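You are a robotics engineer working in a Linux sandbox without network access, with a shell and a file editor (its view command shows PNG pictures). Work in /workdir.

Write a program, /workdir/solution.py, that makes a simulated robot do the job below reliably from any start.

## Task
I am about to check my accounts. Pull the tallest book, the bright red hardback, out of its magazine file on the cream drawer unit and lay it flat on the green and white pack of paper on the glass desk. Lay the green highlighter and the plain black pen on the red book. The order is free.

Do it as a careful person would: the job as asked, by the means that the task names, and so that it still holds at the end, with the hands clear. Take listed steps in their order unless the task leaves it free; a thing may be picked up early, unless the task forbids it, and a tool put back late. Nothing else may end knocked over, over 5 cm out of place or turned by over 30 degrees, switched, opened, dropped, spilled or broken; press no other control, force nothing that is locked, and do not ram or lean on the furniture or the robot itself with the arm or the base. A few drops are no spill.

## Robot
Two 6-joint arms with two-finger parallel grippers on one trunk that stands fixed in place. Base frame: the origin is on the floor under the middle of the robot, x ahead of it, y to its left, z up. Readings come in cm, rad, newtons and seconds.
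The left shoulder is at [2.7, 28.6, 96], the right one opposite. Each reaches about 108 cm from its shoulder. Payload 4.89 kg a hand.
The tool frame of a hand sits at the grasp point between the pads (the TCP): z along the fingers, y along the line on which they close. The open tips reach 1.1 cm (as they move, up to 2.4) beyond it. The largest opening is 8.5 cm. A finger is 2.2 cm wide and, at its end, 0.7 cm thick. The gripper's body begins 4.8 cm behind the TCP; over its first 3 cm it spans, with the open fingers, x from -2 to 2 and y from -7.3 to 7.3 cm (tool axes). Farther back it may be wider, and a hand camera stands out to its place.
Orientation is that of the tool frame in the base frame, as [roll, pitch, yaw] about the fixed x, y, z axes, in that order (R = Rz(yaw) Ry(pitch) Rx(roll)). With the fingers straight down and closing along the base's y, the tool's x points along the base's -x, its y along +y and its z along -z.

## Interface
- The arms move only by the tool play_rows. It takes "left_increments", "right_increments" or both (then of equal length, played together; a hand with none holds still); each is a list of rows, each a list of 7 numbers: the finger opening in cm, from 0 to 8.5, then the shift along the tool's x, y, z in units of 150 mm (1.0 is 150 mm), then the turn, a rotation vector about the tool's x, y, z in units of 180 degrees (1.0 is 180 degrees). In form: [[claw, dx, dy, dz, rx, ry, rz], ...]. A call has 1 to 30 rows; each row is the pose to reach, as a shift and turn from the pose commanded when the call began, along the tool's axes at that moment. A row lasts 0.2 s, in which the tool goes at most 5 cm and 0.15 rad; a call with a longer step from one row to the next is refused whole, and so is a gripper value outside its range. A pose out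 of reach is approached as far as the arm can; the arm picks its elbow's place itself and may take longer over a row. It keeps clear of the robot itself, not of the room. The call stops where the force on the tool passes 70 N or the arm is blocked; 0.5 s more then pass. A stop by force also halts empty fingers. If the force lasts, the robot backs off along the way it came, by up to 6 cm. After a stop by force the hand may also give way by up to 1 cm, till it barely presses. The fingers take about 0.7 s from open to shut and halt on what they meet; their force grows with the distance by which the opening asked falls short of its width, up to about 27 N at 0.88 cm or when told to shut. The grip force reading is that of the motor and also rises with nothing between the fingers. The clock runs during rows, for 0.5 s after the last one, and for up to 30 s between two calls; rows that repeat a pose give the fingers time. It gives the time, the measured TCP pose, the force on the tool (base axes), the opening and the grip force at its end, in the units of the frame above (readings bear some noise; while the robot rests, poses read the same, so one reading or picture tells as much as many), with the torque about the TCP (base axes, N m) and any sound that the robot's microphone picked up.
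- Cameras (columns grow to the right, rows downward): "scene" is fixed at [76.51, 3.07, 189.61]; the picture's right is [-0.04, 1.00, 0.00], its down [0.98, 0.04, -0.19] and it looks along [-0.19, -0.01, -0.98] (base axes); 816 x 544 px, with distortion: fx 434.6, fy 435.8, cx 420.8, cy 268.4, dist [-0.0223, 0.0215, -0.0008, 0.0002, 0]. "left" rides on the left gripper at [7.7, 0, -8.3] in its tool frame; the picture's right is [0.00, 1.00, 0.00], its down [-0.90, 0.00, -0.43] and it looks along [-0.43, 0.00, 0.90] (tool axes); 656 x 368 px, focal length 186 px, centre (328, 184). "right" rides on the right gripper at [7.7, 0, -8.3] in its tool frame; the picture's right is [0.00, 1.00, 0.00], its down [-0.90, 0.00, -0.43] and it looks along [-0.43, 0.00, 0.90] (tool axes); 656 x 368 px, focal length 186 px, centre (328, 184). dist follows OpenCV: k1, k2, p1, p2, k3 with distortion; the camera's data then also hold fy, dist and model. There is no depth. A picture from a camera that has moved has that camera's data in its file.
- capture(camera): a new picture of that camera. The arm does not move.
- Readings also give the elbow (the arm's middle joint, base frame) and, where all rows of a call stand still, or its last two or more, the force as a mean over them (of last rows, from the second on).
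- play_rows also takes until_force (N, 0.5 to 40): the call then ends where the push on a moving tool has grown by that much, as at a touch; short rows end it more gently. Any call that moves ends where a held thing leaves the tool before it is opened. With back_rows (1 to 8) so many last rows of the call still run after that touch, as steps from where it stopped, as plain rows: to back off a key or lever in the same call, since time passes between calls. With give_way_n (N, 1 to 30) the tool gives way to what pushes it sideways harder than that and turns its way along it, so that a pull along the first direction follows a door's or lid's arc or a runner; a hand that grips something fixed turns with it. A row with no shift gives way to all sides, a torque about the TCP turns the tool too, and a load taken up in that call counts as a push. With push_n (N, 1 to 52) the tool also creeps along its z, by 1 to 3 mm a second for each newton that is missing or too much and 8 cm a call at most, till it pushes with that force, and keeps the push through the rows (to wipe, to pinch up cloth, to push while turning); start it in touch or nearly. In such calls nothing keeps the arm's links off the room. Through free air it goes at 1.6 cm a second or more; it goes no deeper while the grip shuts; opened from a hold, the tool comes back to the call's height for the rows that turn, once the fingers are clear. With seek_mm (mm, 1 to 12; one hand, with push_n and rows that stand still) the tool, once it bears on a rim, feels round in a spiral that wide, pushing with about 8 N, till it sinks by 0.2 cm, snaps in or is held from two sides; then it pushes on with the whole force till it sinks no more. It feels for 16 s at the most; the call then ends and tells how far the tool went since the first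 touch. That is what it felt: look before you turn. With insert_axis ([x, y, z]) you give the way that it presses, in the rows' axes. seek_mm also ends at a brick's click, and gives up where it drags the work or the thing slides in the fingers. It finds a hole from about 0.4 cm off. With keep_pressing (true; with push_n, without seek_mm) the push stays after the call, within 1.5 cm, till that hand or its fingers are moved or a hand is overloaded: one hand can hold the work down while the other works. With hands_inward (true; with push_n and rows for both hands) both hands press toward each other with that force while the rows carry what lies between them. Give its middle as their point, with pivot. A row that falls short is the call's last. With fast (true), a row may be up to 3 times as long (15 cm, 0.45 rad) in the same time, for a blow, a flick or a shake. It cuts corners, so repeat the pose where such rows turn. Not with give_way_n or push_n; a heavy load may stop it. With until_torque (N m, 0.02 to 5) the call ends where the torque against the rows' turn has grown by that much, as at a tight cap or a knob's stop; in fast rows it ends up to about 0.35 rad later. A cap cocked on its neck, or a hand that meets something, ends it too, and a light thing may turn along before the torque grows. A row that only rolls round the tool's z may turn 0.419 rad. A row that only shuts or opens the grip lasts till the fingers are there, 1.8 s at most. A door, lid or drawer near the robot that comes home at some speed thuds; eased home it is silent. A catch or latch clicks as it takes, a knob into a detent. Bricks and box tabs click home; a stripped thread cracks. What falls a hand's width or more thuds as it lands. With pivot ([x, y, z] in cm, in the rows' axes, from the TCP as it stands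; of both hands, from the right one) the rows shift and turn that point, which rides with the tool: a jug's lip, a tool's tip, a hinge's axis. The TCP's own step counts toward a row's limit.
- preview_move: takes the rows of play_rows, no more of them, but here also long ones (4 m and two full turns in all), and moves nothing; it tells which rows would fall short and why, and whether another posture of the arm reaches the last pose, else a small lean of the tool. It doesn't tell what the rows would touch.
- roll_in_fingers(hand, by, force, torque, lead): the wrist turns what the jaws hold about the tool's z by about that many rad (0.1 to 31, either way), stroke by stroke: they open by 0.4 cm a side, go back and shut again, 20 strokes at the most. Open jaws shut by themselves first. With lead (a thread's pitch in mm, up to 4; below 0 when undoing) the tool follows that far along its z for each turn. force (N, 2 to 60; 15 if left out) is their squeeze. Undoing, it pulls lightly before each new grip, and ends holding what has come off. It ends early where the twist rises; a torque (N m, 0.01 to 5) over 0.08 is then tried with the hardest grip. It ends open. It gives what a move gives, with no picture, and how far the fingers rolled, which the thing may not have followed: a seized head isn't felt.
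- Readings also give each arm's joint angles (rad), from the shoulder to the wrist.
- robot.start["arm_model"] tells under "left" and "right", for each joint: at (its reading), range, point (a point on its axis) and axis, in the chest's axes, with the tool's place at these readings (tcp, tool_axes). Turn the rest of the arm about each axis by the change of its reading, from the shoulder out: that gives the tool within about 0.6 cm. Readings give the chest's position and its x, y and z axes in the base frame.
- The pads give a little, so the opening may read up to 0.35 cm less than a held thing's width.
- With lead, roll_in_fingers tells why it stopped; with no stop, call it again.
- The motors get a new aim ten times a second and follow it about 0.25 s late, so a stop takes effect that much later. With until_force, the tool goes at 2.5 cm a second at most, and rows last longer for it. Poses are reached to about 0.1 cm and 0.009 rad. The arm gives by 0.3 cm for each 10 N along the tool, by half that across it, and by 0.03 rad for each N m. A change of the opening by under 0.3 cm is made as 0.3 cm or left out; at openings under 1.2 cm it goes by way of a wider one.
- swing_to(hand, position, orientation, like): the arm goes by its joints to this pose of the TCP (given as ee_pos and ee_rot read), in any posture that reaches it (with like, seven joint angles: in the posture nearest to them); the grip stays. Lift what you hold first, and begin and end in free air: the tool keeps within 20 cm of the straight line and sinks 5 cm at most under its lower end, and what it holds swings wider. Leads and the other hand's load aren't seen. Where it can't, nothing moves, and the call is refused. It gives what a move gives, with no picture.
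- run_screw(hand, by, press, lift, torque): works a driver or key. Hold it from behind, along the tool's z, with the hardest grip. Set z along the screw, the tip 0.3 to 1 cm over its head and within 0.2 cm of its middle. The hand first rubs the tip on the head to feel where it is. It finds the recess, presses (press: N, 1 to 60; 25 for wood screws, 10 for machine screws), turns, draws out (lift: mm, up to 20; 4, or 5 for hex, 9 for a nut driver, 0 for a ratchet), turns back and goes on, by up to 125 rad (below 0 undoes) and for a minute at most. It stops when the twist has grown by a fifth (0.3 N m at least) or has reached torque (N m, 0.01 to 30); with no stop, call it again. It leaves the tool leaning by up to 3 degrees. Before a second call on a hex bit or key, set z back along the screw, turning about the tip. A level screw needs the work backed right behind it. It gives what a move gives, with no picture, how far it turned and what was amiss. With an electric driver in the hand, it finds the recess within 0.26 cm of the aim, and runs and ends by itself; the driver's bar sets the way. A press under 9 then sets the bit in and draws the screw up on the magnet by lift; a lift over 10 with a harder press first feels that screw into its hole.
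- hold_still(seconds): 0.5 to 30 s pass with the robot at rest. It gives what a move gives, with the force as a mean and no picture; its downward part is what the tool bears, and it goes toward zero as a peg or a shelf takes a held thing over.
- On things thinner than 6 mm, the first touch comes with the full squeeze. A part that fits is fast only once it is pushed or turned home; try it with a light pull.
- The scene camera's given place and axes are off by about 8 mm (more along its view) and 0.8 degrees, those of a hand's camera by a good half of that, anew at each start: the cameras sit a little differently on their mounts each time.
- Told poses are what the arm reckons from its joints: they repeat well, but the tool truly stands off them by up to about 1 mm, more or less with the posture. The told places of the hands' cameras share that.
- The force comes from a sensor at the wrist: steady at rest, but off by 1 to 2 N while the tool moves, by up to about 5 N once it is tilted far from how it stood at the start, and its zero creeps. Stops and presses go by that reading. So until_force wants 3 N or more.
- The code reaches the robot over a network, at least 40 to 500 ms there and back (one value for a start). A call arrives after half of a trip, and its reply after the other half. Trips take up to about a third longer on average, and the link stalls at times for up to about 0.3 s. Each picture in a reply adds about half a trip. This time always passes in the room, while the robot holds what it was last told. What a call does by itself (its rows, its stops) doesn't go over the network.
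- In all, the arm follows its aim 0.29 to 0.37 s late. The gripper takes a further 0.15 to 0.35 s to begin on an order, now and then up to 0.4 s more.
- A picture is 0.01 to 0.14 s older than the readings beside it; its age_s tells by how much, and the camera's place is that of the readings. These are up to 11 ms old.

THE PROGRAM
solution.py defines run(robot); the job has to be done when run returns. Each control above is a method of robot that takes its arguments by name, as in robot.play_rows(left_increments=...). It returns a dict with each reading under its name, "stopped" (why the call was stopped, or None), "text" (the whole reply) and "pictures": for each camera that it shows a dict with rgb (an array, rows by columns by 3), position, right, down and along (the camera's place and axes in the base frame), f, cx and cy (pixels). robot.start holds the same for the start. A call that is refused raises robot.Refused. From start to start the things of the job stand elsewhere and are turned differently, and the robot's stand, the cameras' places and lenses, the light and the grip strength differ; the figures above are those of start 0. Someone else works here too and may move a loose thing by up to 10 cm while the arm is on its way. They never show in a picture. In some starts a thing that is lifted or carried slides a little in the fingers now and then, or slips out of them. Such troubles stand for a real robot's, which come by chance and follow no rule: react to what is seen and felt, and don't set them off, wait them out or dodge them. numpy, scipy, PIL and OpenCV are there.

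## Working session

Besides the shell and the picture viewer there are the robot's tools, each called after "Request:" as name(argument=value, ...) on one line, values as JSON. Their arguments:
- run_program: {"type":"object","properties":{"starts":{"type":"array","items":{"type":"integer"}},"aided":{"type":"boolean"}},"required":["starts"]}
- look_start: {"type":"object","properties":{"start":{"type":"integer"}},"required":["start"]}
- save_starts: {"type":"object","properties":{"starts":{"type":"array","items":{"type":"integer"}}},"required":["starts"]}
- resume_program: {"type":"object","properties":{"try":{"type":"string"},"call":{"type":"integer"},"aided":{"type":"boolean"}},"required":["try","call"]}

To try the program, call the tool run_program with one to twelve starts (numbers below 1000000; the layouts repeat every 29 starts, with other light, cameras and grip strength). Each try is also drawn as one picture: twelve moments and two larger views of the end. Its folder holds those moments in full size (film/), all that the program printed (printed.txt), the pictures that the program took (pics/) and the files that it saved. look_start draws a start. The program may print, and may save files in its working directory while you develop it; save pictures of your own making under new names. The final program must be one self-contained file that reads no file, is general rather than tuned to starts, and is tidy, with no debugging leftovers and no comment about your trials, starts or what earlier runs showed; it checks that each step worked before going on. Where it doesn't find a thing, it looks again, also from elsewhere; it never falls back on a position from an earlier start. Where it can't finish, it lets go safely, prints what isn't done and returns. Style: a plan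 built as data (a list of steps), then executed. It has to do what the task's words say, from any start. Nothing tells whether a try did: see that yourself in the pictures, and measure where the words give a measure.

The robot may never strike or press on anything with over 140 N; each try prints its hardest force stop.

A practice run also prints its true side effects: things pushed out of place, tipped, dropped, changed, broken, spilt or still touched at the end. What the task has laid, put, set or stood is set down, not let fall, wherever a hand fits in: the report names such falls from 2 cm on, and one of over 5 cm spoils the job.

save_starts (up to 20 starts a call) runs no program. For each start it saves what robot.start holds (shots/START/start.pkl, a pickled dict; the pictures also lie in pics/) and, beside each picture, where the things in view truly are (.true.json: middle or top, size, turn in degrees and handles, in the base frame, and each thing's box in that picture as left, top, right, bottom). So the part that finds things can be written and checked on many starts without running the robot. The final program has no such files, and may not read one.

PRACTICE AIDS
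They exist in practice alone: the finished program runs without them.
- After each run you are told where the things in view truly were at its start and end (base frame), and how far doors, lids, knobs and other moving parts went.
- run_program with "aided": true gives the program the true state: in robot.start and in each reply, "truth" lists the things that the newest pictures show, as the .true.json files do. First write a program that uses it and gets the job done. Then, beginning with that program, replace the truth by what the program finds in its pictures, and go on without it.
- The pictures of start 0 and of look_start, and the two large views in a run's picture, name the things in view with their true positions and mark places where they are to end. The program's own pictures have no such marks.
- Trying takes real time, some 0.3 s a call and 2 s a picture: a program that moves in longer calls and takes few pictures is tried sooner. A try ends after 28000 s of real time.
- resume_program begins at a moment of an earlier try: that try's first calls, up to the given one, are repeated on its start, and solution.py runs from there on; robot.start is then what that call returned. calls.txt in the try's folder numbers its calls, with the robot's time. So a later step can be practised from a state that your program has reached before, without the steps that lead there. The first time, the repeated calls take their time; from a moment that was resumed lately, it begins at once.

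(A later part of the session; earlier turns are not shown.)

```bash
cd /workdir; wc -l src/*.py dev/*.py; cat src/p1.py
```

```text
  201 src/p1.py
  201 src/p2.py
  229 src/p3.py
  394 src/p4.py
   38 dev/base.py
   66 dev/cal.py
   34 dev/cal2.py
   41 dev/cal3.py
   30 dev/cond.py
   18 dev/e1.py
   18 dev/e2.py
   12 dev/e3.py
   66 dev/e4.py
   23 dev/e5.py
    4 dev/ed.py
   39 dev/kin.py
    6 dev/mk.py
   51 dev/model.py
   14 dev/o1.py
   10 dev/o2.py
    8 dev/o3.py
    3 dev/quiet.py
    6 dev/rep.py
   10 dev/s2.py
   12 dev/sheet.py
   12 dev/t1.py
   17 dev/t2.py
   22 dev/t3.py
   53 dev/tail.py
   35 dev/tp.py
   28 dev/tv.py
    9 dev/tv2.py
   22 dev/vis.py
   22 dev/x1.py
 1754 total
"""Lay the red hardback on the pack of paper, then the highlighter and the black pen on the book.

Lengths are in cm, angles in degrees (joints in rad), places in the robot's base frame.
"""
import itertools
from collections import namedtuple

import cv2
import numpy as np
from scipy.optimize import minimize
from scipy.spatial.transform import Rotation

UNIT_TOP, DESK_TOP = 69.0, 80.0
PACK_LENGTH, PACK_WIDTH, PACK_TOP = 30.0, 21.2, DESK_TOP + 5.2
BOOK_WIDTH, BOOK_HEIGHT, BOOK_THICK = 21.7, 34.3, 1.6
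FILED_TOP = UNIT_TOP + 0.3 + BOOK_HEIGHT
COVER_TOP = PACK_TOP + BOOK_THICK
OPEN, SHUT = 8.5, 0.0
FINGER_HALF_WIDTH = 1.1


class Trouble(Exception):
    """A step did not work out."""


# ---------------------------------------------------------------- geometry

X, Y, UP = np.eye(3)


def heading(yaw):
    return np.array([np.cos(np.radians(yaw)), np.sin(np.radians(yaw)), 0.0])


def turn(axis, degrees):
    return Rotation.from_rotvec(np.radians(degrees) * axis).as_matrix()


def at_height(point, z):
    return np.array([point[0], point[1], z], float)


def aim(yaw, pitch=0.0):
    """Tool axes with the fingers down, the tips swung by pitch toward yaw, the camera behind."""
    return turn(UP, yaw) @ turn(Y, -pitch) @ np.diag([-1.0, 1.0, -1.0])


class Pose(namedtuple("Pose", "at axes")):
    def moved(self, shift):
        return Pose(self.at + shift, self.axes)

    def backed(self, distance):
        return self.moved(-distance * self.axes[:, 2])


class Spot(namedtuple("Spot", "at yaw")):
    """A level frame: the middle of a thing and the heading of its length."""

    def point(self, along, across=0.0, up=0.0):
        return self.at + turn(UP, self.yaw) @ [along, across, up]

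    def local(self, points):
        return (points - self.at) @ turn(UP, self.yaw)

    def near(self, other, distance, degrees):
        askew = abs((self.yaw - other.yaw + 90) % 180 - 90)
        return np.linalg.norm(self.at - other.at) < distance and askew < degrees


class Box:
    """An upright box, given by its spans along and across a level frame and in height."""

    def __init__(self, frame, along, across, height):
        self.spot = Spot(at_height(frame.point(np.mean(along), np.mean(across)), np.mean(height)), frame.yaw)
        self.axes = turn(UP, frame.yaw)
        self.half = np.ptp([along, across, height], axis=1) / 2
        self.top = height[1]

    @classmethod
    def around(cls, spot, length, width, height):
        return cls(spot, (-length / 2, length / 2), (-width / 2, width / 2), height)

    def excess(self, points):
        return np.abs((points - self.spot.at) @ self.axes) - self.half

    def covers(self, points, inset=0.0):
        return self.excess(points)[..., :2].max(-1) < -inset

    def distance(self, balls):
        excess = self.excess(balls[:, :3])
        outside = np.linalg.norm(np.maximum(excess, 0), axis=1)
        return (outside + np.minimum(excess.max(1), 0) - balls[:, 3]).min()


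def furniture(filed):
    """The furniture as boxes, laid out around the place where the book is found in its file."""
    tablet = Spot(filed.point(3.5, 22.1), filed.yaw - 20)
    return {
        "unit": Box(filed, (-28.6, 14), (-21.7, 6.1), (0, UNIT_TOP)),
        "desk": Box(filed, (-63.5, 14), (5.4, 140), (DESK_TOP - 1.2, DESK_TOP)),
        "files": Box(filed, (-11.9, 13), (-17.5, 2.8), (UNIT_TOP, 101)),
        "tablet": Box(tablet, (0, 16), (-11, 11), (DESK_TOP, 108)),
        "monitor": Box(filed, (1, 14), (40, 100), (DESK_TOP, 128)),
    }


# ---------------------------------------------------------------- the robot's shape

BASE = Spot(np.zeros(3), 0.0)
TRUNK = [Box(BASE, (-10, 18), (-55, 55), (70, 79.8)), Box(BASE, (-10, -4), (-3, 3), (80, 200))]
SHOULDER = np.array([6.0, -42.0, 96.0])
UPPER_ARM, FOREARM, WRIST_OFFSET, WRIST_LINK, HAND_LENGTH = 42.5, 39.2, 13.4, 10.0, 24.2
SIDE = {"right": 1.0, "left": -1.0}


def tip_reach(gap):
    """How far the fingertips stand out beyond the TCP at this opening."""
    return np.interp(gap, [0, 1.6, 3, 5, 7, OPEN], [2.3, 2.35, 2.3, 2.1, 1.65, 1.1])


def arm_posture(side, pose):
    """The last joint's angle, the room left in reach and joint ranges, and balls around the links."""
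    mirror = np.array([1.0, SIDE[side], 1.0])
    tool_x, tool_z = pose.axes[:, 0] * mirror, pose.axes[:, 2] * mirror
    wrist = pose.at * mirror - HAND_LENGTH * tool_z
    dx, dy, _ = wrist - SHOULDER
    pan = np.arctan2(dy, dx) - np.arcsin(min(1.0, WRIST_OFFSET / np.hypot(dx, dy)))
    out, across = heading(np.degrees(pan)), heading(np.degrees(pan) + 90)
    dip = np.arctan2(tool_z @ out, -tool_z[2])
    link = np.cos(dip) * out + np.sin(dip) * UP
    bend = wrist - WRIST_LINK * link
    far, high = (bend - SHOULDER) @ out, bend[2] - SHOULDER[2]
    span = np.hypot(far, high)
    flex = np.arccos(np.clip((span**2 - UPPER_ARM**2 - FOREARM**2) / (2 * UPPER_ARM * FOREARM), -1, 1))
    lift = np.arctan2(far, high) - np.arctan2(FOREARM * np.sin(flex), UPPER_ARM + FOREARM * np.cos(flex))
    roll = np.arctan2(np.cross(tool_x, link) @ tool_z, -link @ tool_x)
    joint_room = min(2.95 - abs(roll), 2.7 - flex, dip + lift + flex + 1.0,
                     np.arccos(abs(tool_z @ across)) - 0.2)
    elbow = SHOULDER + UPPER_ARM * (np.sin(lift) * out + np.cos(lift) * UP)
    links = [(elbow, bend - 12.7 * across, 5.0, 12), (bend - 14.5 * across, bend + 1.5 * across, 4.2, 6),
             (bend, wrist, 4.2, 4), (wrist - 2.5 * tool_z, wrist + 10.5 * tool_z, 4.0, 5)]
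    balls = np.vstack([np.c_[np.linspace(a, b, n) * mirror, np.full(n, r)] for a, b, r, n in links])
    return roll, min(UPPER_ARM + FOREARM - 0.3 - span, 20 * joint_room), balls


def hand_balls(gap):
    """Balls, in the tool's frame, around the fingers, their links, the gripper's body and its camera."""
    balls = [(0, 0, -11.5, 3.8), (8.3, 0, -9.6, 2.0), (5.5, 0, -11, 1.0), (-4.3, 0, -9.4, 1.7),
             (-4.3, 0, -11, 1.7), (0, -2, -7.5, 2.3), (0, 2, -7.5, 2.3)]
    for x, y in itertools.product((-1, 1), repeat=2):
        balls += [(0.7 * x, y * (gap / 2 + 0.35), tip_reach(gap) - back, 0.4) for back in (0.4, 1.5, 2.9)]
        balls += [(0.9 * x, y * wide, z, 0.9)
                  for wide, z in np.linspace((gap / 2 + 1.5, -2.3), (5.4 + 0.14 * gap, -6.3 - 0.2 * gap), 5)]
    return np.array(balls)


def leeway(side, poses, shape, boxes, touched=()):
    """The least room in cm that these poses leave; the fingers alone may meet the boxes in `touched`."""
    least, boxes = np.inf, [*TRUNK, *boxes]
    for pose in poses:
        _, room, arm = arm_posture(side, pose)
        whole = np.vstack([np.c_[pose.at + shape[:, :3] @ pose.axes.T, shape[:, 3]], arm + [0, 0, 0, 1.0]])
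        fingerless = whole[whole[:, 3] > 0.5]
        least = min(least, room, *(box.distance(fingerless if box in touched else whole) for box in boxes))
        if least < -1:
            break
    return least


def fingertips_at(point, axes, gap):
    """The pose that puts the middle of the fingertips over the point, their lowest corner at its height."""
    return Pose(point - tip_reach(gap) * axes[:, 2] + FINGER_HALF_WIDTH * abs(axes[2, 0]) * UP, axes)


def line(side, start, goal, step=4.0, degrees=7.5):
    """Poses along a straight move; the wrist rolls the way that keeps it off its stops."""
    normal = np.cross(start.axes[:, 2], goal.axes[:, 2])
    swing = np.degrees(np.arctan2(np.linalg.norm(normal), start.axes[:, 2] @ goal.axes[:, 2]))
    normal = normal / max(np.linalg.norm(normal), 1e-9)
    swung = turn(normal, swing) @ start.axes
    twist = np.degrees(np.arctan2(swung[:, 1] @ goal.axes[:, 0], swung[:, 0] @ goal.axes[:, 0]))
    roll = SIDE[side] * np.degrees(arm_posture(side, goal)[0] - arm_posture(side, start)[0])
    twist += 360 * round((roll - twist) / 360)
    shift = goal.at - start.at
    rows = int(np.ceil(max(1, np.linalg.norm(shift) / step, np.hypot(swing, twist) / degrees)))
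    return [Pose(start.at + t * shift, turn(normal, t * swing) @ start.axes @ turn(UP, t * twist))
            for t in np.linspace(0, 1, rows + 1)[1:]]


def choose(options, rate, ample=1.0, least=0.2):
    """The first option with ample leeway, else the one with the most, else None."""
    best, most = None, least
    for option in options:
        room = rate(option)
        if room >= ample:
            return option
        if room > most:
            best, most = option, room
    return best
```

```bash
cd /workdir; cat src/p2.py
```

```text
# ---------------------------------------------------------------- seeing

class View:
    """A picture with its camera; a hand's camera is corrected by the error of its mount."""

    def __init__(self, picture, mount=np.zeros(6)):
        self.rgb = np.asarray(picture["rgb"], np.float32)
        self.told = Pose(np.array(picture["position"]),
                         np.column_stack([picture["right"], picture["down"], picture["along"]]))
        self.focal = np.array([picture["f"], picture.get("fy", picture["f"])])
        self.centre = np.array([picture["cx"], picture["cy"]]) - 0.5
        self.lens = picture.get("dist", np.zeros(5))
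        self.clear = np.pad(np.ones(np.subtract(self.rgb.shape[:2], 4), np.float32), 2)
        self.remount(mount)

    def remount(self, error):
        self.pose = Pose(self.told.at + self.told.axes @ error[:3],
                         self.told.axes @ Rotation.from_rotvec(error[3:]).as_matrix())
        return self

    def pixels(self, points):
        ray = (points - self.pose.at) @ self.pose.axes
        x, y = np.moveaxis(np.clip(ray[..., :2] / np.maximum(ray[..., 2:], 1e-3), -3, 3), -1, 0)
        k1, k2, p1, p2, k3 = self.lens
        r2 = np.minimum(x * x + y * y, 2.0)
        bulge = 1 + r2 * (k1 + r2 * (k2 + r2 * k3))
        lensed = np.stack([x * bulge + 2 * p1 * x * y + p2 * (r2 + 2 * x * x),
                           y * bulge + 2 * p2 * x * y + p1 * (r2 + 2 * y * y)], -1)
        return (lensed * self.focal + self.centre).astype(np.float32)

    def sample(self, image, points):
        """The image's values where a grid of points in the room shows in it."""
        return cv2.remap(image, self.pixels(points), None, cv2.INTER_LINEAR)

    def mask_fingers(self, hand_pose, gap):
        """Leave out the part of a hand camera's picture that its own fingers fill."""
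        tips = np.array([[-FINGER_HALF_WIDTH, side * (gap / 2 - 0.3), tip_reach(gap)] for side in (-1, 1)])
        left, right = np.clip(self.pixels(hand_pose.at + tips @ hand_pose.axes.T)[:, 0], 285, 371)
        top = 200 - 1.5 * (OPEN - gap)
        outline = [(50, 368), (150, 262), (205, 235), (245, top), (left, top), (left, 295),
                   (right, 295), (right, top), (411, top), (451, 235), (506, 262), (606, 368)]
        cv2.fillPoly(self.clear, [np.array(outline).astype(np.int32)], 0)
        return self

    def layer(self, pattern):
        """The pattern's shade where it can be judged, and beside it the mask of those pixels."""
        red, green, blue = np.moveaxis(self.rgb, -1, 0)
        seen = self.clear * (pattern.hidden(red, green, blue) < 0.5 if pattern.hidden else 1)
        return np.dstack([pattern.shade(red, green, blue) * seen, seen]).astype(np.float32)


def greenness(red, green, blue):
    other = np.maximum(red, blue)
    return np.clip((green - other) / (green + other + 20) / 0.15, 0, 1)


def redness(red, green, blue):
    return np.clip((red + blue - 2 * green) / (red + green + blue + 30) / 0.3, 0, 1) * (red > blue)


def darkness(red, green, blue):
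    return -np.log(np.maximum(red, np.maximum(green, blue)) + 15)


def paleness(red, green, blue):
    return np.log(green + 15) - redness(red, green, blue)


# A pattern is the top view of a thing: rectangles (along, across) in which a shade is strong,
# and groups of rectangles around them, in each of which it must be weaker by at least `contrast`.
Pattern = namedtuple("Pattern", "shade inside around contrast cell yaws hidden", defaults=[None])


def bar(shade, length, width, space, depth, contrast, cell, hidden=None):
    """The pattern of a rectangle that stands out against each of its sides, and against its ends."""
    a, b, far = length / 2, width / 2, space + depth
    around = [[(-a, a, b + space, b + far)], [(-a, a, -b - far, -b - space)],
              [(a + space, a + far, -b, b), (-a - far, -a - space, -b, b)]]
    return Pattern(shade, [(-a, a, -b, b)], around, contrast, cell, range(0, 180, 5), hidden)


PACK_PRINT = Pattern(
    greenness,
    inside=[(-15, -0.1, -10.6, -1.2), (-0.1, 7.7, -10.6, -7.7), (7.7, 15, -10.6, -1.2)],
    around=[[(-0.1, 7.7, -7.7, -1.2)], [(-15, 15, -1.2, 1.2)],
            [(-17, -15, -10.6, -1.2), (15, 17, -10.6, -1.2), (-15, 15, -12.6, -10.6)]],
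    contrast=0.45, cell=0.5, yaws=range(0, 360, 6), hidden=redness)
BOOK_EDGE = Pattern(paleness, [(-11, 10, -0.6, 0.6)],
                    [[(-11.6, 10.6, 0.6, 1.2), (-11.6, 10.6, -1.2, -0.6), (-11.6, -11, -0.6, 0.6), (10, 10.6, -0.6, 0.6)]],
                    contrast=0.5, cell=0.15, yaws=range(-24, 25, 2))
BOOK_COVER = bar(redness, BOOK_HEIGHT, BOOK_WIDTH, 0.0, 3.0, contrast=0.45, cell=0.5)

Stick = namedtuple("Stick", "name length width pattern home")
HIGHLIGHTER = Stick("highlighter", 12.2, 1.7, bar(greenness, 11.0, 1.2, 0.6, 0.8, 0.35, 0.2), "desk")
PEN = Stick("pen", 14.2, 1.2, bar(darkness, 13.2, 0.8, 0.6, 0.8, 0.4, 0.2, hidden=greenness), "unit")


def grid(spot, along, across):
    a, b = np.meshgrid(along, across)
    return spot.at + a[..., None] * heading(spot.yaw) + b[..., None] * heading(spot.yaw + 90)


def contrast_map(pattern, ortho, yaw, pad):
    """The pattern's contrast at each cell of a top view that is turned by yaw about its middle."""
    size = len(ortho)
    turned = cv2.warpAffine(ortho, cv2.getRotationMatrix2D(((size - 1) / 2,) * 2, yaw, 1), (size, size))
    sums = cv2.integral(turned, sdepth=cv2.CV_32F)

    def corner(a, b):
        return sums[pad + b:size + 1 - pad + b, pad + a:size + 1 - pad + a]

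    def mean(rectangles):
        total, area = 0, 0
        for a0, a1, b0, b1 in np.round(np.array(rectangles) / pattern.cell).astype(int):
            total = total + corner(a1, b1) - corner(a0, b1) - corner(a1, b0) + corner(a0, b0)
            area += (a1 - a0) * (b1 - b0)
        return total[..., 0] / np.where(total[..., 1] > 0.45 * area, total[..., 1], np.nan)

    return np.nan_to_num(mean(pattern.inside) - np.max([mean(group) for group in pattern.around], axis=0))


def refine(pattern, sights, spot):
    """The nearby spot at which the pattern fits these views and their layers best."""
    def fill(rectangles):
        def ticks(low, high):
            return np.linspace(low, high, 2 * int(np.ceil(1.5 * (high - low) / pattern.cell)) + 1)[1::2]
        return np.vstack([grid(BASE, ticks(*r[:2]), ticks(*r[2:])).reshape(-1, 3) for r in rectangles])

    groups = [fill(rectangles) for rectangles in [pattern.inside, *pattern.around]]
    weights = [-1.0] + [1 / len(pattern.around)] * len(pattern.around)

    def shifted(x):
        return Spot(spot.point(x[0], x[1]), spot.yaw + x[2])

    def misfit(x):
        trial, total = shifted(x), 0.0
        for (view, layer), (points, weight) in itertools.product(sights, zip(groups, weights)):
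            shade, seen = view.sample(layer, (trial.at + points @ turn(UP, trial.yaw).T)[None]).sum((0, 1))
            total += weight * shade / max(seen, 1)
        return total

    simplex = np.vstack([np.zeros(3), np.diag([2 * pattern.cell, pattern.cell, 2.0])])
    return shifted(minimize(misfit, simplex[0], method="Nelder-Mead",
                            options=dict(initial_simplex=simplex, xatol=0.02, fatol=1e-4)).x)


def search(pattern, views, area, height, votes=2):
    """Find the pattern at this height over a box; `votes` views must agree, which proves the height."""
    if len(views) < votes:
        return None
    corners = np.abs(np.vstack([pattern.inside, *pattern.around]))
    pad = int(np.hypot(corners[:, :2].max(), corners[:, 2:].max()) / pattern.cell) + 2
    half = int(np.hypot(*area.half[:2]) / pattern.cell) + 1
    middle = at_height(area.spot.at, height)
    ticks = (np.arange(-half - pad, half + pad) + 0.5) * pattern.cell
    sights = [(view, view.layer(pattern)) for view in views]
    orthos = [view.sample(layer, grid(Spot(middle, 0.0), ticks, ticks)) for view, layer in sights]
    ticks = np.arange(-half, half + 1) * pattern.cell
    best, found = pattern.contrast, None
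    for yaw in pattern.yaws:
        maps = np.array([contrast_map(pattern, ortho, yaw, pad) for ortho in orthos])
        places = grid(Spot(middle, yaw), ticks, ticks)
        agreed = np.sort(maps, axis=0)[-votes] * area.covers(places)
        row, column = np.unravel_index(agreed.argmax(), agreed.shape)
        if agreed[row, column] > best:
            best = agreed[row, column]
            voters = [sight for sight, score in zip(sights, maps[:, row, column]) if score > 0.8 * best]
            found = voters, Spot(places[row, column], yaw)
    return found and refine(pattern, *found)


def fit_mount(views, pack):
    """The error of a hand camera's mount that makes its views of the pack's print agree, or None."""
    cell, spread = 0.16, np.array([0.5, 0.5, 0.7, 0.008, 0.008, 0.008])
    points = grid(pack, np.arange(-13.5, 13.5, cell), np.arange(-9.3, 9.3, cell))
    images = [view.rgb[..., 0].copy() for view in views]

    def blur(image, mask, width):
        return cv2.GaussianBlur(image * mask, (0, 0), width) / (cv2.GaussianBlur(mask, (0, 0), width) + 1e-6)

    def residuals(x, masks, width):
        details = []
        for view, image, mask in zip(views, images, masks):
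            top = view.remount(x * spread).sample(image, points)
            detail = blur(top, mask, width) - blur(top, mask, 3 * width)
            details.append(mask * detail / np.sqrt(blur(detail**2, mask, 10) + 25))
        mean = np.sum(details, axis=0) / np.maximum(masks.sum(0), 1)
        return np.r_[(details - mean * masks)[:, ::2, ::2].ravel(), x]

    x = np.zeros(6)
    for width in (7, 7, 7, 3.5, 3.5, 1.7, 1.7, 1.7):
        masks = np.array([cv2.erode(view.remount(x * spread).sample(view.clear, points), np.ones((9, 9)))
                          for view in views]).round()
        errors = residuals(x, masks, width)
        slopes = np.column_stack([(residuals(x + d, masks, width) - residuals(x - d, masks, width)) / 0.2
                                  for d in 0.1 * np.eye(6)])
        x = x - np.linalg.lstsq(slopes, errors, rcond=None)[0]
    mismatch = np.sqrt(4 * errors @ errors / max(masks.sum(), 1))
    return x * spread if mismatch < 0.35 and np.abs(x).max() < 4 else None
```

```bash
cd /workdir; cat src/p3.py
```

```text
# ---------------------------------------------------------------- moving

ROWS_PER_CALL = 23
LAST_DROP, HOVER = 2.2, 11.0    # a hand comes in along its fingers from the hover, then straight down
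PARKED = {"left": Pose(np.array([44.0, 58, 120]), aim(-80, 32)), "right": Pose(np.array([44.0, -36, 120]), aim(65, 30))}


class Hand:
    """One arm with its gripper and camera."""

    def __init__(self, robot, side):
        self.robot, self.side = robot, side
        self.gap, self.mount, self.refuge = OPEN, np.zeros(6), None
        self.read(robot.start)

    def read(self, reply):
        rotation = Rotation.from_euler("xyz", reply[f"{self.side}_ee_rot"])
        self.pose = Pose(np.array(reply[f"{self.side}_ee_pos"]), rotation.as_matrix())
        self.width = reply[f"{self.side}_finger_gap"]
        self.load = -reply[f"{self.side}_force"][2]

    def play(self, poses, gaps=None, **guard):
        """Run through the poses; returns why the arm stopped early, or None."""
        steps = list(zip(poses, np.broadcast_to(self.gap if gaps is None else gaps, len(poses))))
        for first in range(0, len(steps), ROWS_PER_CALL):
            at, axes = self.pose
            rows = np.array([[gap, *((pose.at - at) @ axes / 15),
                              *(Rotation.from_matrix(axes.T @ pose.axes).as_rotvec() / np.pi)]
                             for pose, gap in steps[first:first + ROWS_PER_CALL]])
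            reply = self.robot.play_rows(**{f"{self.side}_increments": rows.tolist()}, **guard)
            self.gap = rows[-1, 0]
            self.read(reply)
            if reply["stopped"]:
                return reply["stopped"]
        return None

    def follow(self, poses, gaps=None, **guard):
        """Run through the poses to their end, and come to rest there."""
        rest = None if gaps is None else np.r_[gaps, gaps[-1]]
        stopped = self.play([*poses, poses[-1]], rest, **guard)
        if stopped or np.linalg.norm(self.pose.at - poses[-1].at) > 1.5:
            raise Trouble(stopped or f"the {self.side} hand fell short of its aim")

    def move(self, goal, step=4.0, degrees=7.5, **guard):
        self.follow(line(self.side, self.pose, goal, step, degrees), **guard)

    def feel(self, shift, force, step=0.2):
        """Go slowly by the shift at most; tells whether a touch ended it."""
        return bool(self.play(line(self.side, self.pose, self.pose.moved(shift), step), until_force=force))

    def grip(self, gap):
        if gap != self.gap:
            self.play([self.pose] * 2, gap)

    def expect_hold(self, name, width):
        if not width - 0.5 < self.width < width + 0.6:
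            raise Trouble(f"the {name} is not held as it should be (fingers {self.width:.1f} cm apart)")

    def let_go(self):
        """Set down whatever is held, over the refuge if there is one, and back away from there."""
        if self.gap == SHUT:
            self.read(self.robot.hold_still(seconds=1.0))
            if self.width > 0.1:
                if self.refuge:
                    self.play(line(self.side, self.pose, self.refuge, 1.5), until_force=15)
                self.feel(-25 * UP, 4, step=0.3)
                self.grip(self.width + 1.5)
        self.refuge = None
        if self.gap != OPEN:
            self.play(line(self.side, self.pose, self.pose.backed(HOVER), 1.0))
            self.grip(OPEN)

    def view(self):
        picture = self.robot.capture(camera=self.side)["pictures"][self.side]
        return View(picture, self.mount).mask_fingers(self.pose, min(self.width, OPEN))


# A sight is a way to look at a point: swerve from the shoulder's bearing, twist, lean, distance, step aside.
CALIBRATION_SIGHTS = [(0, -90, 5, 19, 10), (0, 0, 30, 22, -14), (0, 0, 35, 36), (0, 0, 30, 22, 14), (0, 90, 5, 19, -10)]
SEARCH_SIGHTS = [(-30, 0, 15, 25), (35, 0, 15, 25), (0, 0, 0, 28), (80, 0, 20, 27), (-70, 0, 20, 27), (0, 0, 35, 30)]
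FILE_SIGHTS = [(-45, 0, 30, 24), (0, 0, 30, 24), (-25, 0, 45, 28), (20, 0, 45, 30)]
FILE_AREA = Box(BASE, (72, 106), (-30, 12), (0, FILED_TOP))
PACK_AREA = Box(BASE, (28, 80), (-15, 45), (0, PACK_TOP))


def viewpoint(side, target, swerve, twist, lean, distance, aside=0):
    """A pose from which the target shows in the hand's camera, clear of the fingers."""
    dx, dy, _ = target - SHOULDER * [1, SIDE[side], 1]
    bearing = np.degrees(np.arctan2(dy, dx)) + SIDE[side] * swerve
    axes = turn(heading(bearing + 90), -lean) @ aim(bearing + SIDE[side] * twist)
    return Pose(target - axes @ [0.2 * distance, SIDE[side] * aside, distance], axes)


class Job:
    """The robot's hands, and what they have found out about the room so far."""

    def __init__(self, robot):
        self.robot = robot
        self.hands = {side: Hand(robot, side) for side in SIDE}
        self.boxes = {}
        self.pack = self.filed = self.book = self.laying = self.grasp = None

    def travel(self, hand, goal, held=np.empty((0, 4))):
        """Go to a pose by the lowest route that keeps clear of everything known."""
        shape = np.vstack([hand_balls(hand.gap), held])

        def rate(poses):
            return leeway(hand.side, poses, shape, self.boxes.values())

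        def route(height):
            corners = [pose.moved(UP * (height - pose.at[2])) for pose in (hand.pose, goal) if pose.at[2] < height]
            return sum((line(hand.side, *leg) for leg in itertools.pairwise([hand.pose, *corners, goal])), [])

        at_ends = rate([hand.pose, goal])
        poses = choose(map(route, (0, 94, 100, 107, 114, 121)), rate, min(2.5, at_ends) - 0.1, min(0.0, at_ends - 0.5))
        if not poses:
            raise Trouble(f"there is no clear way for the {hand.side} hand")
        hand.follow(poses)

    def park(self, side):
        hand = self.hands[side]
        if np.linalg.norm(hand.pose.at - PARKED[side].at) > 2:
            self.travel(hand, PARKED[side])
        hand.grip(OPEN)

    def use(self, side):
        """Get the other hand out of the way, and give this one."""
        self.park("left" if side == "right" else "right")
        return self.hands[side]

    def views(self, side, target, sights):
        """Views of the target from each of the sights that this hand can take up."""
        for sight in sights:
            pose = viewpoint(side, target, *sight)
            if leeway(side, [pose], hand_balls(OPEN), self.boxes.values()) > 1.0:
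                hand = self.use(side)
                self.travel(hand, pose)
                hand.grip(OPEN)
                yield hand.view()

    def look_for(self, pattern, area, height, sides, sights=SEARCH_SIGHTS):
        """Look from one place after another, until two views agree on where the pattern is."""
        views = []
        for side in sides:
            for view in self.views(side, at_height(area.spot.at, height), sights):
                views.append(view)
                spot = search(pattern, views, area, height)
                if spot:
                    return spot
        return None

    def sides_for(self, point):
        """Both sides, with the one first that has the shorter way to the point."""
        def way(side):
            parked = np.linalg.norm(self.hands[side].pose.at - PARKED[side].at) < 2
            return np.linalg.norm(point - SHOULDER * [1, SIDE[side], 1]) + 10 * parked
        return sorted(SIDE, key=way)

    def note_pack(self, pack):
        self.pack = pack
        self.boxes["pack"] = Box.around(pack, PACK_LENGTH, PACK_WIDTH, (DESK_TOP, PACK_TOP))


def around(spot, reach):
    return Box.around(spot, 2 * reach, 2 * reach, (0, spot.at[2]))


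# ---------------------------------------------------------------- reaching down to things

# A reach brings the fingertips down at `low`; a push then goes on from there by `stroke`.
Reach = namedtuple("Reach", "side low gap stroke", defaults=[np.zeros(3)])


def above(pose):
    return pose.moved(LAST_DROP * UP)


def reach_leeway(job, reach, touched):
    boxes, end = job.boxes.values(), reach.low.moved(reach.stroke)
    near = [reach.low, end, above(reach.low), above(reach.low).backed(HOVER / 2)]
    room = leeway(reach.side, near, hand_balls(reach.gap), boxes, [job.boxes[name] for name in touched])
    if room < 0:
        return room
    hover = above(reach.low).backed(HOVER)
    high = hover.moved(UP * max(0, COVER_TOP + 8 - hover.at[2]))
    return min(room, leeway(reach.side, [hover, high], hand_balls(OPEN), boxes))


def go_over(job, reach):
    hand = job.use(reach.side)
    job.travel(hand, above(reach.low).backed(HOVER))
    return hand


def go_near(hand, reach):
    hand.grip(reach.gap)
    hand.move(above(reach.low), step=2.0)


def go_down(hand, reach):
    if hand.feel(reach.low.at - hand.pose.at, 4) and hand.pose.at[2] > reach.low.at[2] + 0.4:
        raise Trouble("the fingers met something on their way down")


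def go_up(hand):
    near = above(hand.pose)
    hand.follow(line(hand.side, hand.pose, near, 0.6) + line(hand.side, near, near.backed(HOVER), 2.0))


def pushes(job, edge, yaw, distance, thickness, gap, offsets):
    """Ways to push a thing toward yaw by the point `edge` of its foot, the handiest first."""
    way = heading(yaw)
    for lean, offset, side, flip in itertools.product((0, -12, 12, -24, 24, -36), offsets, job.sides_for(edge), (0, 180)):
        axes = aim(yaw + flip, lean if flip else -lean)
        slack = 0.45 + max(0.0, thickness * np.tan(np.radians(lean)))
        tips = edge - (FINGER_HALF_WIDTH + slack) * way + offset * heading(yaw + 90) + 0.3 * UP
        yield Reach(side, fingertips_at(tips, axes, gap), gap, (distance + 0.45) * way)


def push(job, reach):
    hand = go_over(job, reach)
    go_near(hand, reach)
    go_down(hand, reach)
    hand.feel(reach.stroke, 15, step=0.3)
    hand.move(hand.pose.moved(-0.5 * reach.stroke / np.linalg.norm(reach.stroke)), step=0.5)
    go_up(hand)
    hand.grip(OPEN)
```

```bash
cd /workdir; cat src/p4.py
```

```text
# ---------------------------------------------------------------- the survey

def find_pack(job):
    for side in SIDE:
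        job.park(side)
    scene = View(job.robot.capture(camera="scene")["pictures"]["scene"])
    pack = search(PACK_PRINT, [scene, *(hand.view() for hand in job.hands.values())], PACK_AREA, PACK_TOP, votes=1)
    pack = pack or job.look_for(PACK_PRINT, PACK_AREA, PACK_TOP, ("left", "right"))
    if not pack:
        raise Trouble("the pack of paper is not to be seen")
    job.note_pack(pack)


def calibrate(job, side):
    """Find how this hand's camera sits on its mount, and with that the pack's exact place."""
    views = list(job.views(side, job.pack.at, CALIBRATION_SIGHTS))
    mount = fit_mount(views, job.pack) if len(views) > 2 else None
    if mount is None:
        raise Trouble(f"the {side} camera's views of the pack do not agree")
    job.hands[side].mount = mount
    job.note_pack(search(PACK_PRINT, [view.remount(mount) for view in views], around(job.pack, 4), PACK_TOP) or job.pack)


# ---------------------------------------------------------------- the book

PULL_PITCH = 52.0       # the wrist leans back this far to reach the top of the filed book
PULL_OFFSET = 2.0       # the TCP holds the top edge this far from its middle, toward the spine
PULL_LIFT, PULL_BACK = 19.5, 27.0
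SEAT_DEPTH = 1.3        # the TCP's depth below the top edge while the book is lowered
FOOT_OFFSET = 13.8      # the book's foot lies this far from the pack's middle, so its head overhangs
FIRST_RISE = 72.0
CLEAR_OF_PACK = 2.5


def pull_hold(top):
    """The hand's pose on the top edge of an upright book."""
    return Pose(top.point(-PULL_OFFSET, 0, -0.15), aim(top.yaw, PULL_PITCH))


class Laying:
    """One way to lay the book: stand it on the pack, take a deeper hold, and lower it about its foot.

    Its head goes toward the heading `toward`. The hand turns with it down to the angle `last_rise`,
    and from there the book sinks on the lower finger while the jaws open.
    """

    def __init__(self, pack, toward, pitch, last_rise, stand_offset):
        self.pack, self.yaw, self.last_rise = pack, toward - 90, last_rise
        self.way = heading(toward)
        self.stand = Spot(pack.at + stand_offset * self.way, min(self.yaw, 135))
        self.foot = pack.at - FOOT_OFFSET * self.way
        self.hold = Pose(np.array([-0.5 * np.sin(np.radians(pitch)), -BOOK_THICK / 2, BOOK_HEIGHT - SEAT_DEPTH]),
                         aim(0, pitch))
        self.standing = pull_hold(Spot(self.stand.point(0, 0, BOOK_HEIGHT), self.stand.yaw))
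        self.seated = self.holding(self.stand.point(0, BOOK_THICK / 2), self.stand.yaw, 90)

    def holding(self, foot, yaw, rise):
        axes = turn(UP, yaw) @ turn(X, rise - 90)
        return Pose(foot + axes @ self.hold.at, axes @ self.hold.axes)

    def leaning(self, rise):
        return self.holding(self.foot, self.yaw, rise)

    def shifting(self, rows):
        """Poses that bring the lifted book from where it stood to over its foot's place."""
        start = self.stand.point(0, BOOK_THICK / 2)
        return [self.holding(start + t * (self.foot - start) + CLEAR_OF_PACK * UP,
                             self.stand.yaw + t * (self.yaw - self.stand.yaw), 90 + t * (FIRST_RISE - 90))
                for t in np.linspace(0, 1, rows + 1)[1:]]

    def sinking(self, rows):
        """Poses and openings for the last part of the way down."""
        def head(rise):
            return BOOK_HEIGHT * turn(UP, self.yaw) @ turn(X, rise - 90) @ UP

        start = self.leaning(self.last_rise)
        upper_face = turn(UP, self.yaw) @ turn(X, self.last_rise - 90) @ -Y
        rises = np.linspace(self.last_rise, -1.0, rows + 1)[1:]
        gaps = np.interp(rises, [0.23 * self.last_rise, self.last_rise], [6.0, BOOK_THICK])
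        return [start.moved(head(rise) - head(self.last_rise) + upper_face * (gap - BOOK_THICK) / 2)
                .backed(tip_reach(gap) - tip_reach(BOOK_THICK)) for rise, gap in zip(rises, gaps)], gaps

    def withdrawal(self):
        return 4.5 * self.way + 1.5 * UP

    def leeway(self, boxes):
        sunk = self.sinking(1)[0][0]
        held = [self.standing.moved(CLEAR_OF_PACK * UP), self.seated, *self.shifting(3), self.leaning(self.last_rise)]
        return min(leeway("right", held, hand_balls(BOOK_THICK), boxes),
                   leeway("right", [sunk, sunk.moved(self.withdrawal())], hand_balls(6.0), boxes))


def plan_laying(job):
    def options():
        along = (job.pack.yaw - 140) % 180 + 140
        for skew, more_rise, more_pitch, more_offset in itertools.product(
                (0, 10, -10, 20, -20, 35), (0, 7), (0, -15, 15), (0, 5)):
            toward = along + skew
            last_rise, stand_offset = (38, 0) if toward < 225 else (25, 5)
            pitch = np.interp(toward, [180, 270], [35, -20]) + more_pitch
            yield Laying(job.pack, toward, pitch, last_rise + more_rise, stand_offset + more_offset)

    boxes = [box for name, box in job.boxes.items() if name != "pack"]
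    job.laying = choose(options(), lambda laying: laying.leeway(boxes), ample=0.5, least=-1.0)
    if not job.laying:
        raise Trouble("the pack lies where the book cannot be laid on it")


def pack_has_moved(job):
    """Look at the pack with the free hand, from elsewhere too if need be, and plan anew if it has moved."""
    watcher, area = job.hands["left"], around(job.pack, 13)
    for shift in ([0, 0, 0], [14, -2, -4], [-10, -4, -6]):
        if any(shift):
            job.travel(watcher, PARKED["left"].moved(shift))
        pack = search(PACK_PRINT, [watcher.view()], area, PACK_TOP, votes=1)
        if pack:
            break
    job.park("left")
    if not pack or pack.near(job.pack, 1.5, 5):
        return False
    job.note_pack(pack)
    plan_laying(job)
    return True


def pull_book_out(job):
    top = job.look_for(BOOK_EDGE, FILE_AREA, FILED_TOP, ["right"], FILE_SIGHTS)
    if not top:
        raise Trouble("the book is not to be seen in its file")
    if not job.filed:
        job.filed = top
        job.boxes.update(furniture(top))
    plan_laying(job)
    hand, hold = job.use("right"), pull_hold(top)
    back = -heading(top.yaw)
    hand.move(hold.moved(20 * back + 14.5 * UP))
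    again = search(BOOK_EDGE, [hand.view()], around(top, 4), FILED_TOP, votes=1)
    if not again or abs(top.local(again.at)[1]) > 0.6:
        raise Trouble("the book no longer stands where it was seen")
    hand.gap = 3.6
    hand.move(hold.moved(3 * back + 7.5 * UP))
    hand.move(hold.moved(0.6 * back + 3 * UP), step=1.5)
    hand.move(hold, step=0.4, until_force=6)
    unloaded = hand.load
    hand.grip(SHUT)
    hand.expect_hold("book", BOOK_THICK)
    hand.move(hold.moved(3 * UP), step=0.8)
    hand.expect_hold("book", BOOK_THICK)
    if hand.load - unloaded < 4:
        raise Trouble("the book did not come up with the hand")
    hand.move(hold.moved(PULL_LIFT * UP), step=1.5)
    hand.move(hold.moved(PULL_LIFT * UP + PULL_BACK * back), step=2.0)
    hand.refuge = job.laying.standing.moved(CLEAR_OF_PACK * UP)
    hand.expect_hold("book", BOOK_THICK)


def stand_book(job):
    hand = job.hands["right"]
    pack_has_moved(job)
    for _ in range(3):
        hand.move(job.laying.standing.moved((CLEAR_OF_PACK + 1) * UP), step=2.0, degrees=5.7)
        if not pack_has_moved(job):
            break
    touched = hand.feel(-(CLEAR_OF_PACK + 2.5) * UP, 5, step=0.3)
    hand.expect_hold("book", BOOK_THICK)
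    if not touched:
        raise Trouble("the pack is not under the book")
    hand.refuge = None
    hand.grip(BOOK_THICK + 0.6)
    hand.move(job.laying.seated, step=0.3, degrees=4.6)
    hand.grip(SHUT)
    hand.expect_hold("book", BOOK_THICK)


def lower_book(job):
    hand, laying = job.hands["right"], job.laying
    hand.follow(line(hand.side, hand.pose, laying.seated.moved(CLEAR_OF_PACK * UP), 0.6) + laying.shifting(15))
    hand.feel(-(CLEAR_OF_PACK + 1) * UP, 3, step=0.3)
    hand.expect_hold("book", BOOK_THICK)
    if hand.pose.at[2] > laying.leaning(FIRST_RISE).at[2] + 0.4:
        hand.grip(BOOK_THICK + 0.5)
        hand.move(laying.leaning(FIRST_RISE), step=0.3)
        hand.grip(SHUT)
        hand.expect_hold("book", BOOK_THICK)
    hand.follow([laying.leaning(rise) for rise in np.linspace(FIRST_RISE, laying.last_rise, 16)[1:]])
    hand.follow(*laying.sinking(27))
    hand.move(hand.pose.moved(laying.withdrawal()), step=0.5)
    hand.move(hand.pose.moved(laying.way + 14 * UP), step=2.0)
    hand.grip(OPEN)


def book_lies_on_pack(job):
    """Whether the book's cover shows level at the height that it has on the pack, and over the pack."""
    job.book = job.look_for(BOOK_COVER, around(job.pack, 13), COVER_TOP, job.sides_for(job.pack.at))
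    job.boxes.pop("book", None)
    if job.book:
        job.boxes["book"] = Box.around(job.book, BOOK_HEIGHT, BOOK_WIDTH, (PACK_TOP, COVER_TOP))
    return bool(job.book) and job.boxes["pack"].covers(job.book.at, inset=2)


def centre_book(job):
    """Push the book along its length and its width till it lies over the middle of the pack."""
    for _ in range(3):
        offset = job.book.local(job.pack.at)[:2]
        axis = np.abs(offset).argmax()
        if abs(offset[axis]) < 1.5:
            return
        yaw = job.book.yaw + 90 * axis + 180 * (offset[axis] < 0)
        edge = at_height(job.book.at - (BOOK_HEIGHT, BOOK_WIDTH)[axis] / 2 * heading(yaw), PACK_TOP)
        reach = choose(pushes(job, edge, yaw, abs(offset[axis]), BOOK_THICK, 2.0, [0]),
                       lambda option: reach_leeway(job, option, ["pack", "book"]))
        if not reach:
            return
        push(job, reach)
        if not book_lies_on_pack(job):
            raise Trouble("the book is not on the pack after the push")


# ---------------------------------------------------------------- the highlighter and the pen

Grasp = namedtuple("Grasp", "reach pitch offset")


def surfaces(job):
    """The areas where a pen may lie, each with the name of the box that bears it."""
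    return [("unit", Box(job.filed, (-28.6, -11.9), (-21.7, 6.1), (0, UNIT_TOP))),
            ("desk", Box(job.filed, (-30, 4), (5.4, 38), (0, DESK_TOP))),
            ("desk", Box(job.filed, (-63.5, -28), (5.4, 56), (0, DESK_TOP))),
            ("book", job.boxes["book"])]


def locate(job, stick):
    """Where the stick lies and on what, looking first where it belongs."""
    for floor, area in sorted(surfaces(job), key=lambda surface: surface[0] != stick.home):
        spot = job.look_for(stick.pattern, area, area.top + stick.width / 2, job.sides_for(area.spot.at)[:1])
        if spot:
            return spot, floor
    raise Trouble(f"the {stick.name} is not to be seen")


def stick_hold(spot, stick, pitch, offset, gap):
    """The hand's pose on a lying stick: fingers to both sides of it, their tips just off the ground."""
    corner = FINGER_HALF_WIDTH * np.clip(pitch / 20, -1, 1) * np.cos(np.radians(pitch))
    return fingertips_at(spot.point(offset + corner, 0, 0.15 - stick.width / 2), aim(spot.yaw, pitch), gap)


def plan_grasp(job, stick, spot, floor):
    """The handiest hold on the stick that leaves room for the hand, or None."""
    def options():
        ways = itertools.product((0, 10, -10, 20, -20, 30, -30, 40, -40), (0, 1.5, -1.5, 3, -3), (2.2, 1.3))
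        for pitch, offset, spare in sorted(ways, key=lambda way: abs(way[0]) / 12 + abs(way[1]) - way[2]):
            for side, yaw in itertools.product(job.sides_for(spot.at), sorted_yaws):
                low = stick_hold(Spot(spot.at, yaw), stick, pitch, offset, stick.width)
                yield Grasp(Reach(side, low, stick.width + spare), pitch, offset)

    sorted_yaws = sorted((spot.yaw, spot.yaw + 180), key=lambda yaw: -heading(yaw) @ spot.at)
    return choose(options(), lambda option: reach_leeway(job, option.reach, [floor]), ample=1.2, least=0.6)


def make_room(job, stick, spot, floor):
    """Push a stick sideways, away from what keeps the hand from taking it."""
    def options():
        for distance, yaw in itertools.product((4, 7), (spot.yaw + 90, spot.yaw - 90)):
            after = Spot(spot.at + distance * heading(yaw), spot.yaw)
            body = np.array([[*after.point(along), 0.4] for along in np.linspace(-0.5, 0.5, 5) * stick.length])
            free = all(box.distance(body) > 0 for box in job.boxes.values())
            if free and job.boxes[floor].covers(after.at, inset=3) and plan_grasp(job, stick, after, floor):
                edge = spot.at - stick.width / 2 * (heading(yaw) + UP)
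                yield from pushes(job, edge, yaw, distance, stick.width / 2, 4.5, (0, 1.5, -1.5, 3, -3, 4.5, -4.5))

    reach = choose(options(), lambda option: reach_leeway(job, option, [floor]), ample=0.7, least=0.0)
    if not reach:
        raise Trouble(f"there is no room for the hand at the {stick.name}")
    push(job, reach)


def bring_fingers_to(job, stick):
    """Get a hand's open fingers just over the stick, following it if it has moved; gives the grasp."""
    def look_again():
        seen = search(stick.pattern, [hand.view()], around(spot, 3), spot.at[2], votes=1)
        return seen, bool(seen) and seen.near(spot, 1.8, 8) and abs(spot.local(seen.at)[1]) < 0.45

    spot = None
    for _ in range(6):
        if not spot:
            spot, floor = locate(job, stick)
        grasp = plan_grasp(job, stick, spot, floor)
        if not grasp:
            make_room(job, stick, spot, floor)
            spot = None
            continue
        hand = go_over(job, grasp.reach)
        seen, unmoved = look_again()
        if unmoved:
            go_near(hand, grasp.reach)
            seen, unmoved = look_again()
            if unmoved:
                return grasp
            hand.let_go()
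        spot = seen
    raise Trouble(f"the fingers could not be brought to the {stick.name}")


def pick_up(job, stick):
    job.boxes.pop(stick.name, None)
    job.grasp = bring_fingers_to(job, stick)
    hand = job.hands[job.grasp.reach.side]
    go_down(hand, job.grasp.reach)
    hand.grip(SHUT)
    hand.expect_hold(stick.name, stick.width)
    hand.refuge = above(hand.pose)
    go_up(hand)
    hand.expect_hold(stick.name, stick.width)


def lay_on_book(job, stick):
    side, pitch, offset = job.grasp.reach.side, job.grasp.pitch, job.grasp.offset
    hand = job.hands[side]

    def options():
        for askew, along, flip in itertools.product((0, 30, -30, 60, -60, 90), (4.5, -4.5, 8, -8), (90, -90)):
            spot = Spot(job.book.point(along, 0, stick.width / 2), job.book.yaw + flip + askew)
            body = np.array([[*spot.point(t * stick.length), 3.5] for t in np.linspace(-0.5, 0.5, 7)])
            if all(job.boxes[other.name].distance(body) > 0 for other in (PEN, HIGHLIGHTER) if other.name in job.boxes):
                yield spot, Reach(side, stick_hold(spot, stick, pitch, offset, stick.width), stick.width + 1.4)

    place = choose(options(), lambda option: reach_leeway(job, option[1], ["book"]))
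    if not place:
        raise Trouble(f"there is no place on the book for the {stick.name}")
    spot, reach = place
    body = np.array([spot.point(t * stick.length) for t in np.linspace(-0.5, 0.5, 7)])
    held = np.c_[(body - reach.low.at) @ reach.low.axes, np.full(len(body), 1.5)]
    job.travel(hand, reach.low.moved(5 * UP), held)
    hand.refuge = None
    hand.expect_hold(stick.name, stick.width)
    hand.move(above(reach.low), step=1.0)
    if not hand.feel(-(LAST_DROP + 0.8) * UP, 3, step=0.15):
        raise Trouble(f"the book is not under the {stick.name}")
    hand.grip(reach.gap)
    go_up(hand)
    hand.grip(OPEN)


def stick_lies_on_book(job, stick):
    """Whether the stick shows at the height that it has on the book, with both its ends over the cover."""
    cover = job.boxes["book"]
    spot = job.look_for(stick.pattern, cover, COVER_TOP + stick.width / 2, job.sides_for(job.book.at)[:1])
    job.boxes.pop(stick.name, None)
    if not spot or not all(cover.covers(spot.point(end * stick.length / 2)) for end in (-1, 1)):
        return False
    job.boxes[stick.name] = Box.around(spot, stick.length, stick.width, (COVER_TOP, COVER_TOP + stick.width))
    return True


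# ---------------------------------------------------------------- the plan

# A step runs its actions, each a function with its further arguments, until its check holds.
Step = namedtuple("Step", "name actions check")
PLAN = [
    Step("find the pack of paper and set up the left camera", [(find_pack,), (calibrate, "left")], None),
    Step("set up the right camera", [(find_pack,), (calibrate, "right")], None),
    Step("lay the red book on the pack", [(pull_book_out,), (stand_book,), (lower_book,)], (book_lies_on_pack,)),
    Step("centre the book on the pack", [(centre_book,)], None),
    Step("lay the highlighter on the book", [(pick_up, HIGHLIGHTER), (lay_on_book, HIGHLIGHTER)],
         (stick_lies_on_book, HIGHLIGHTER)),
    Step("lay the black pen on the book", [(pick_up, PEN), (lay_on_book, PEN)], (stick_lies_on_book, PEN)),
]
ATTEMPTS = 5


def attempt(job, label, actions):
    """Run the actions; tells whether they got through, and leaves the hands empty if they did not."""
    try:
        return all([function(job, *arguments) is not False for function, *arguments in actions])
    except (Trouble, job.robot.Refused) as trouble:
        print(f"{label}: {trouble}")
        for hand in job.hands.values():
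            hand.let_go()
        return False


def carry_out(job, step):
    for _ in range(ATTEMPTS):
        worked = attempt(job, step.name, step.actions)
        if attempt(job, step.name, [step.check]) if step.check else worked:
            return True
    return False


def run(robot):
    job = Job(robot)
    undone = [step.name for step in PLAN if not carry_out(job, step)]
    attempt(job, "clear the hands", [(Job.park, side) for side in SIDE])
    print("Not done: " + "; ".join(undone) if undone else "Done.")
```

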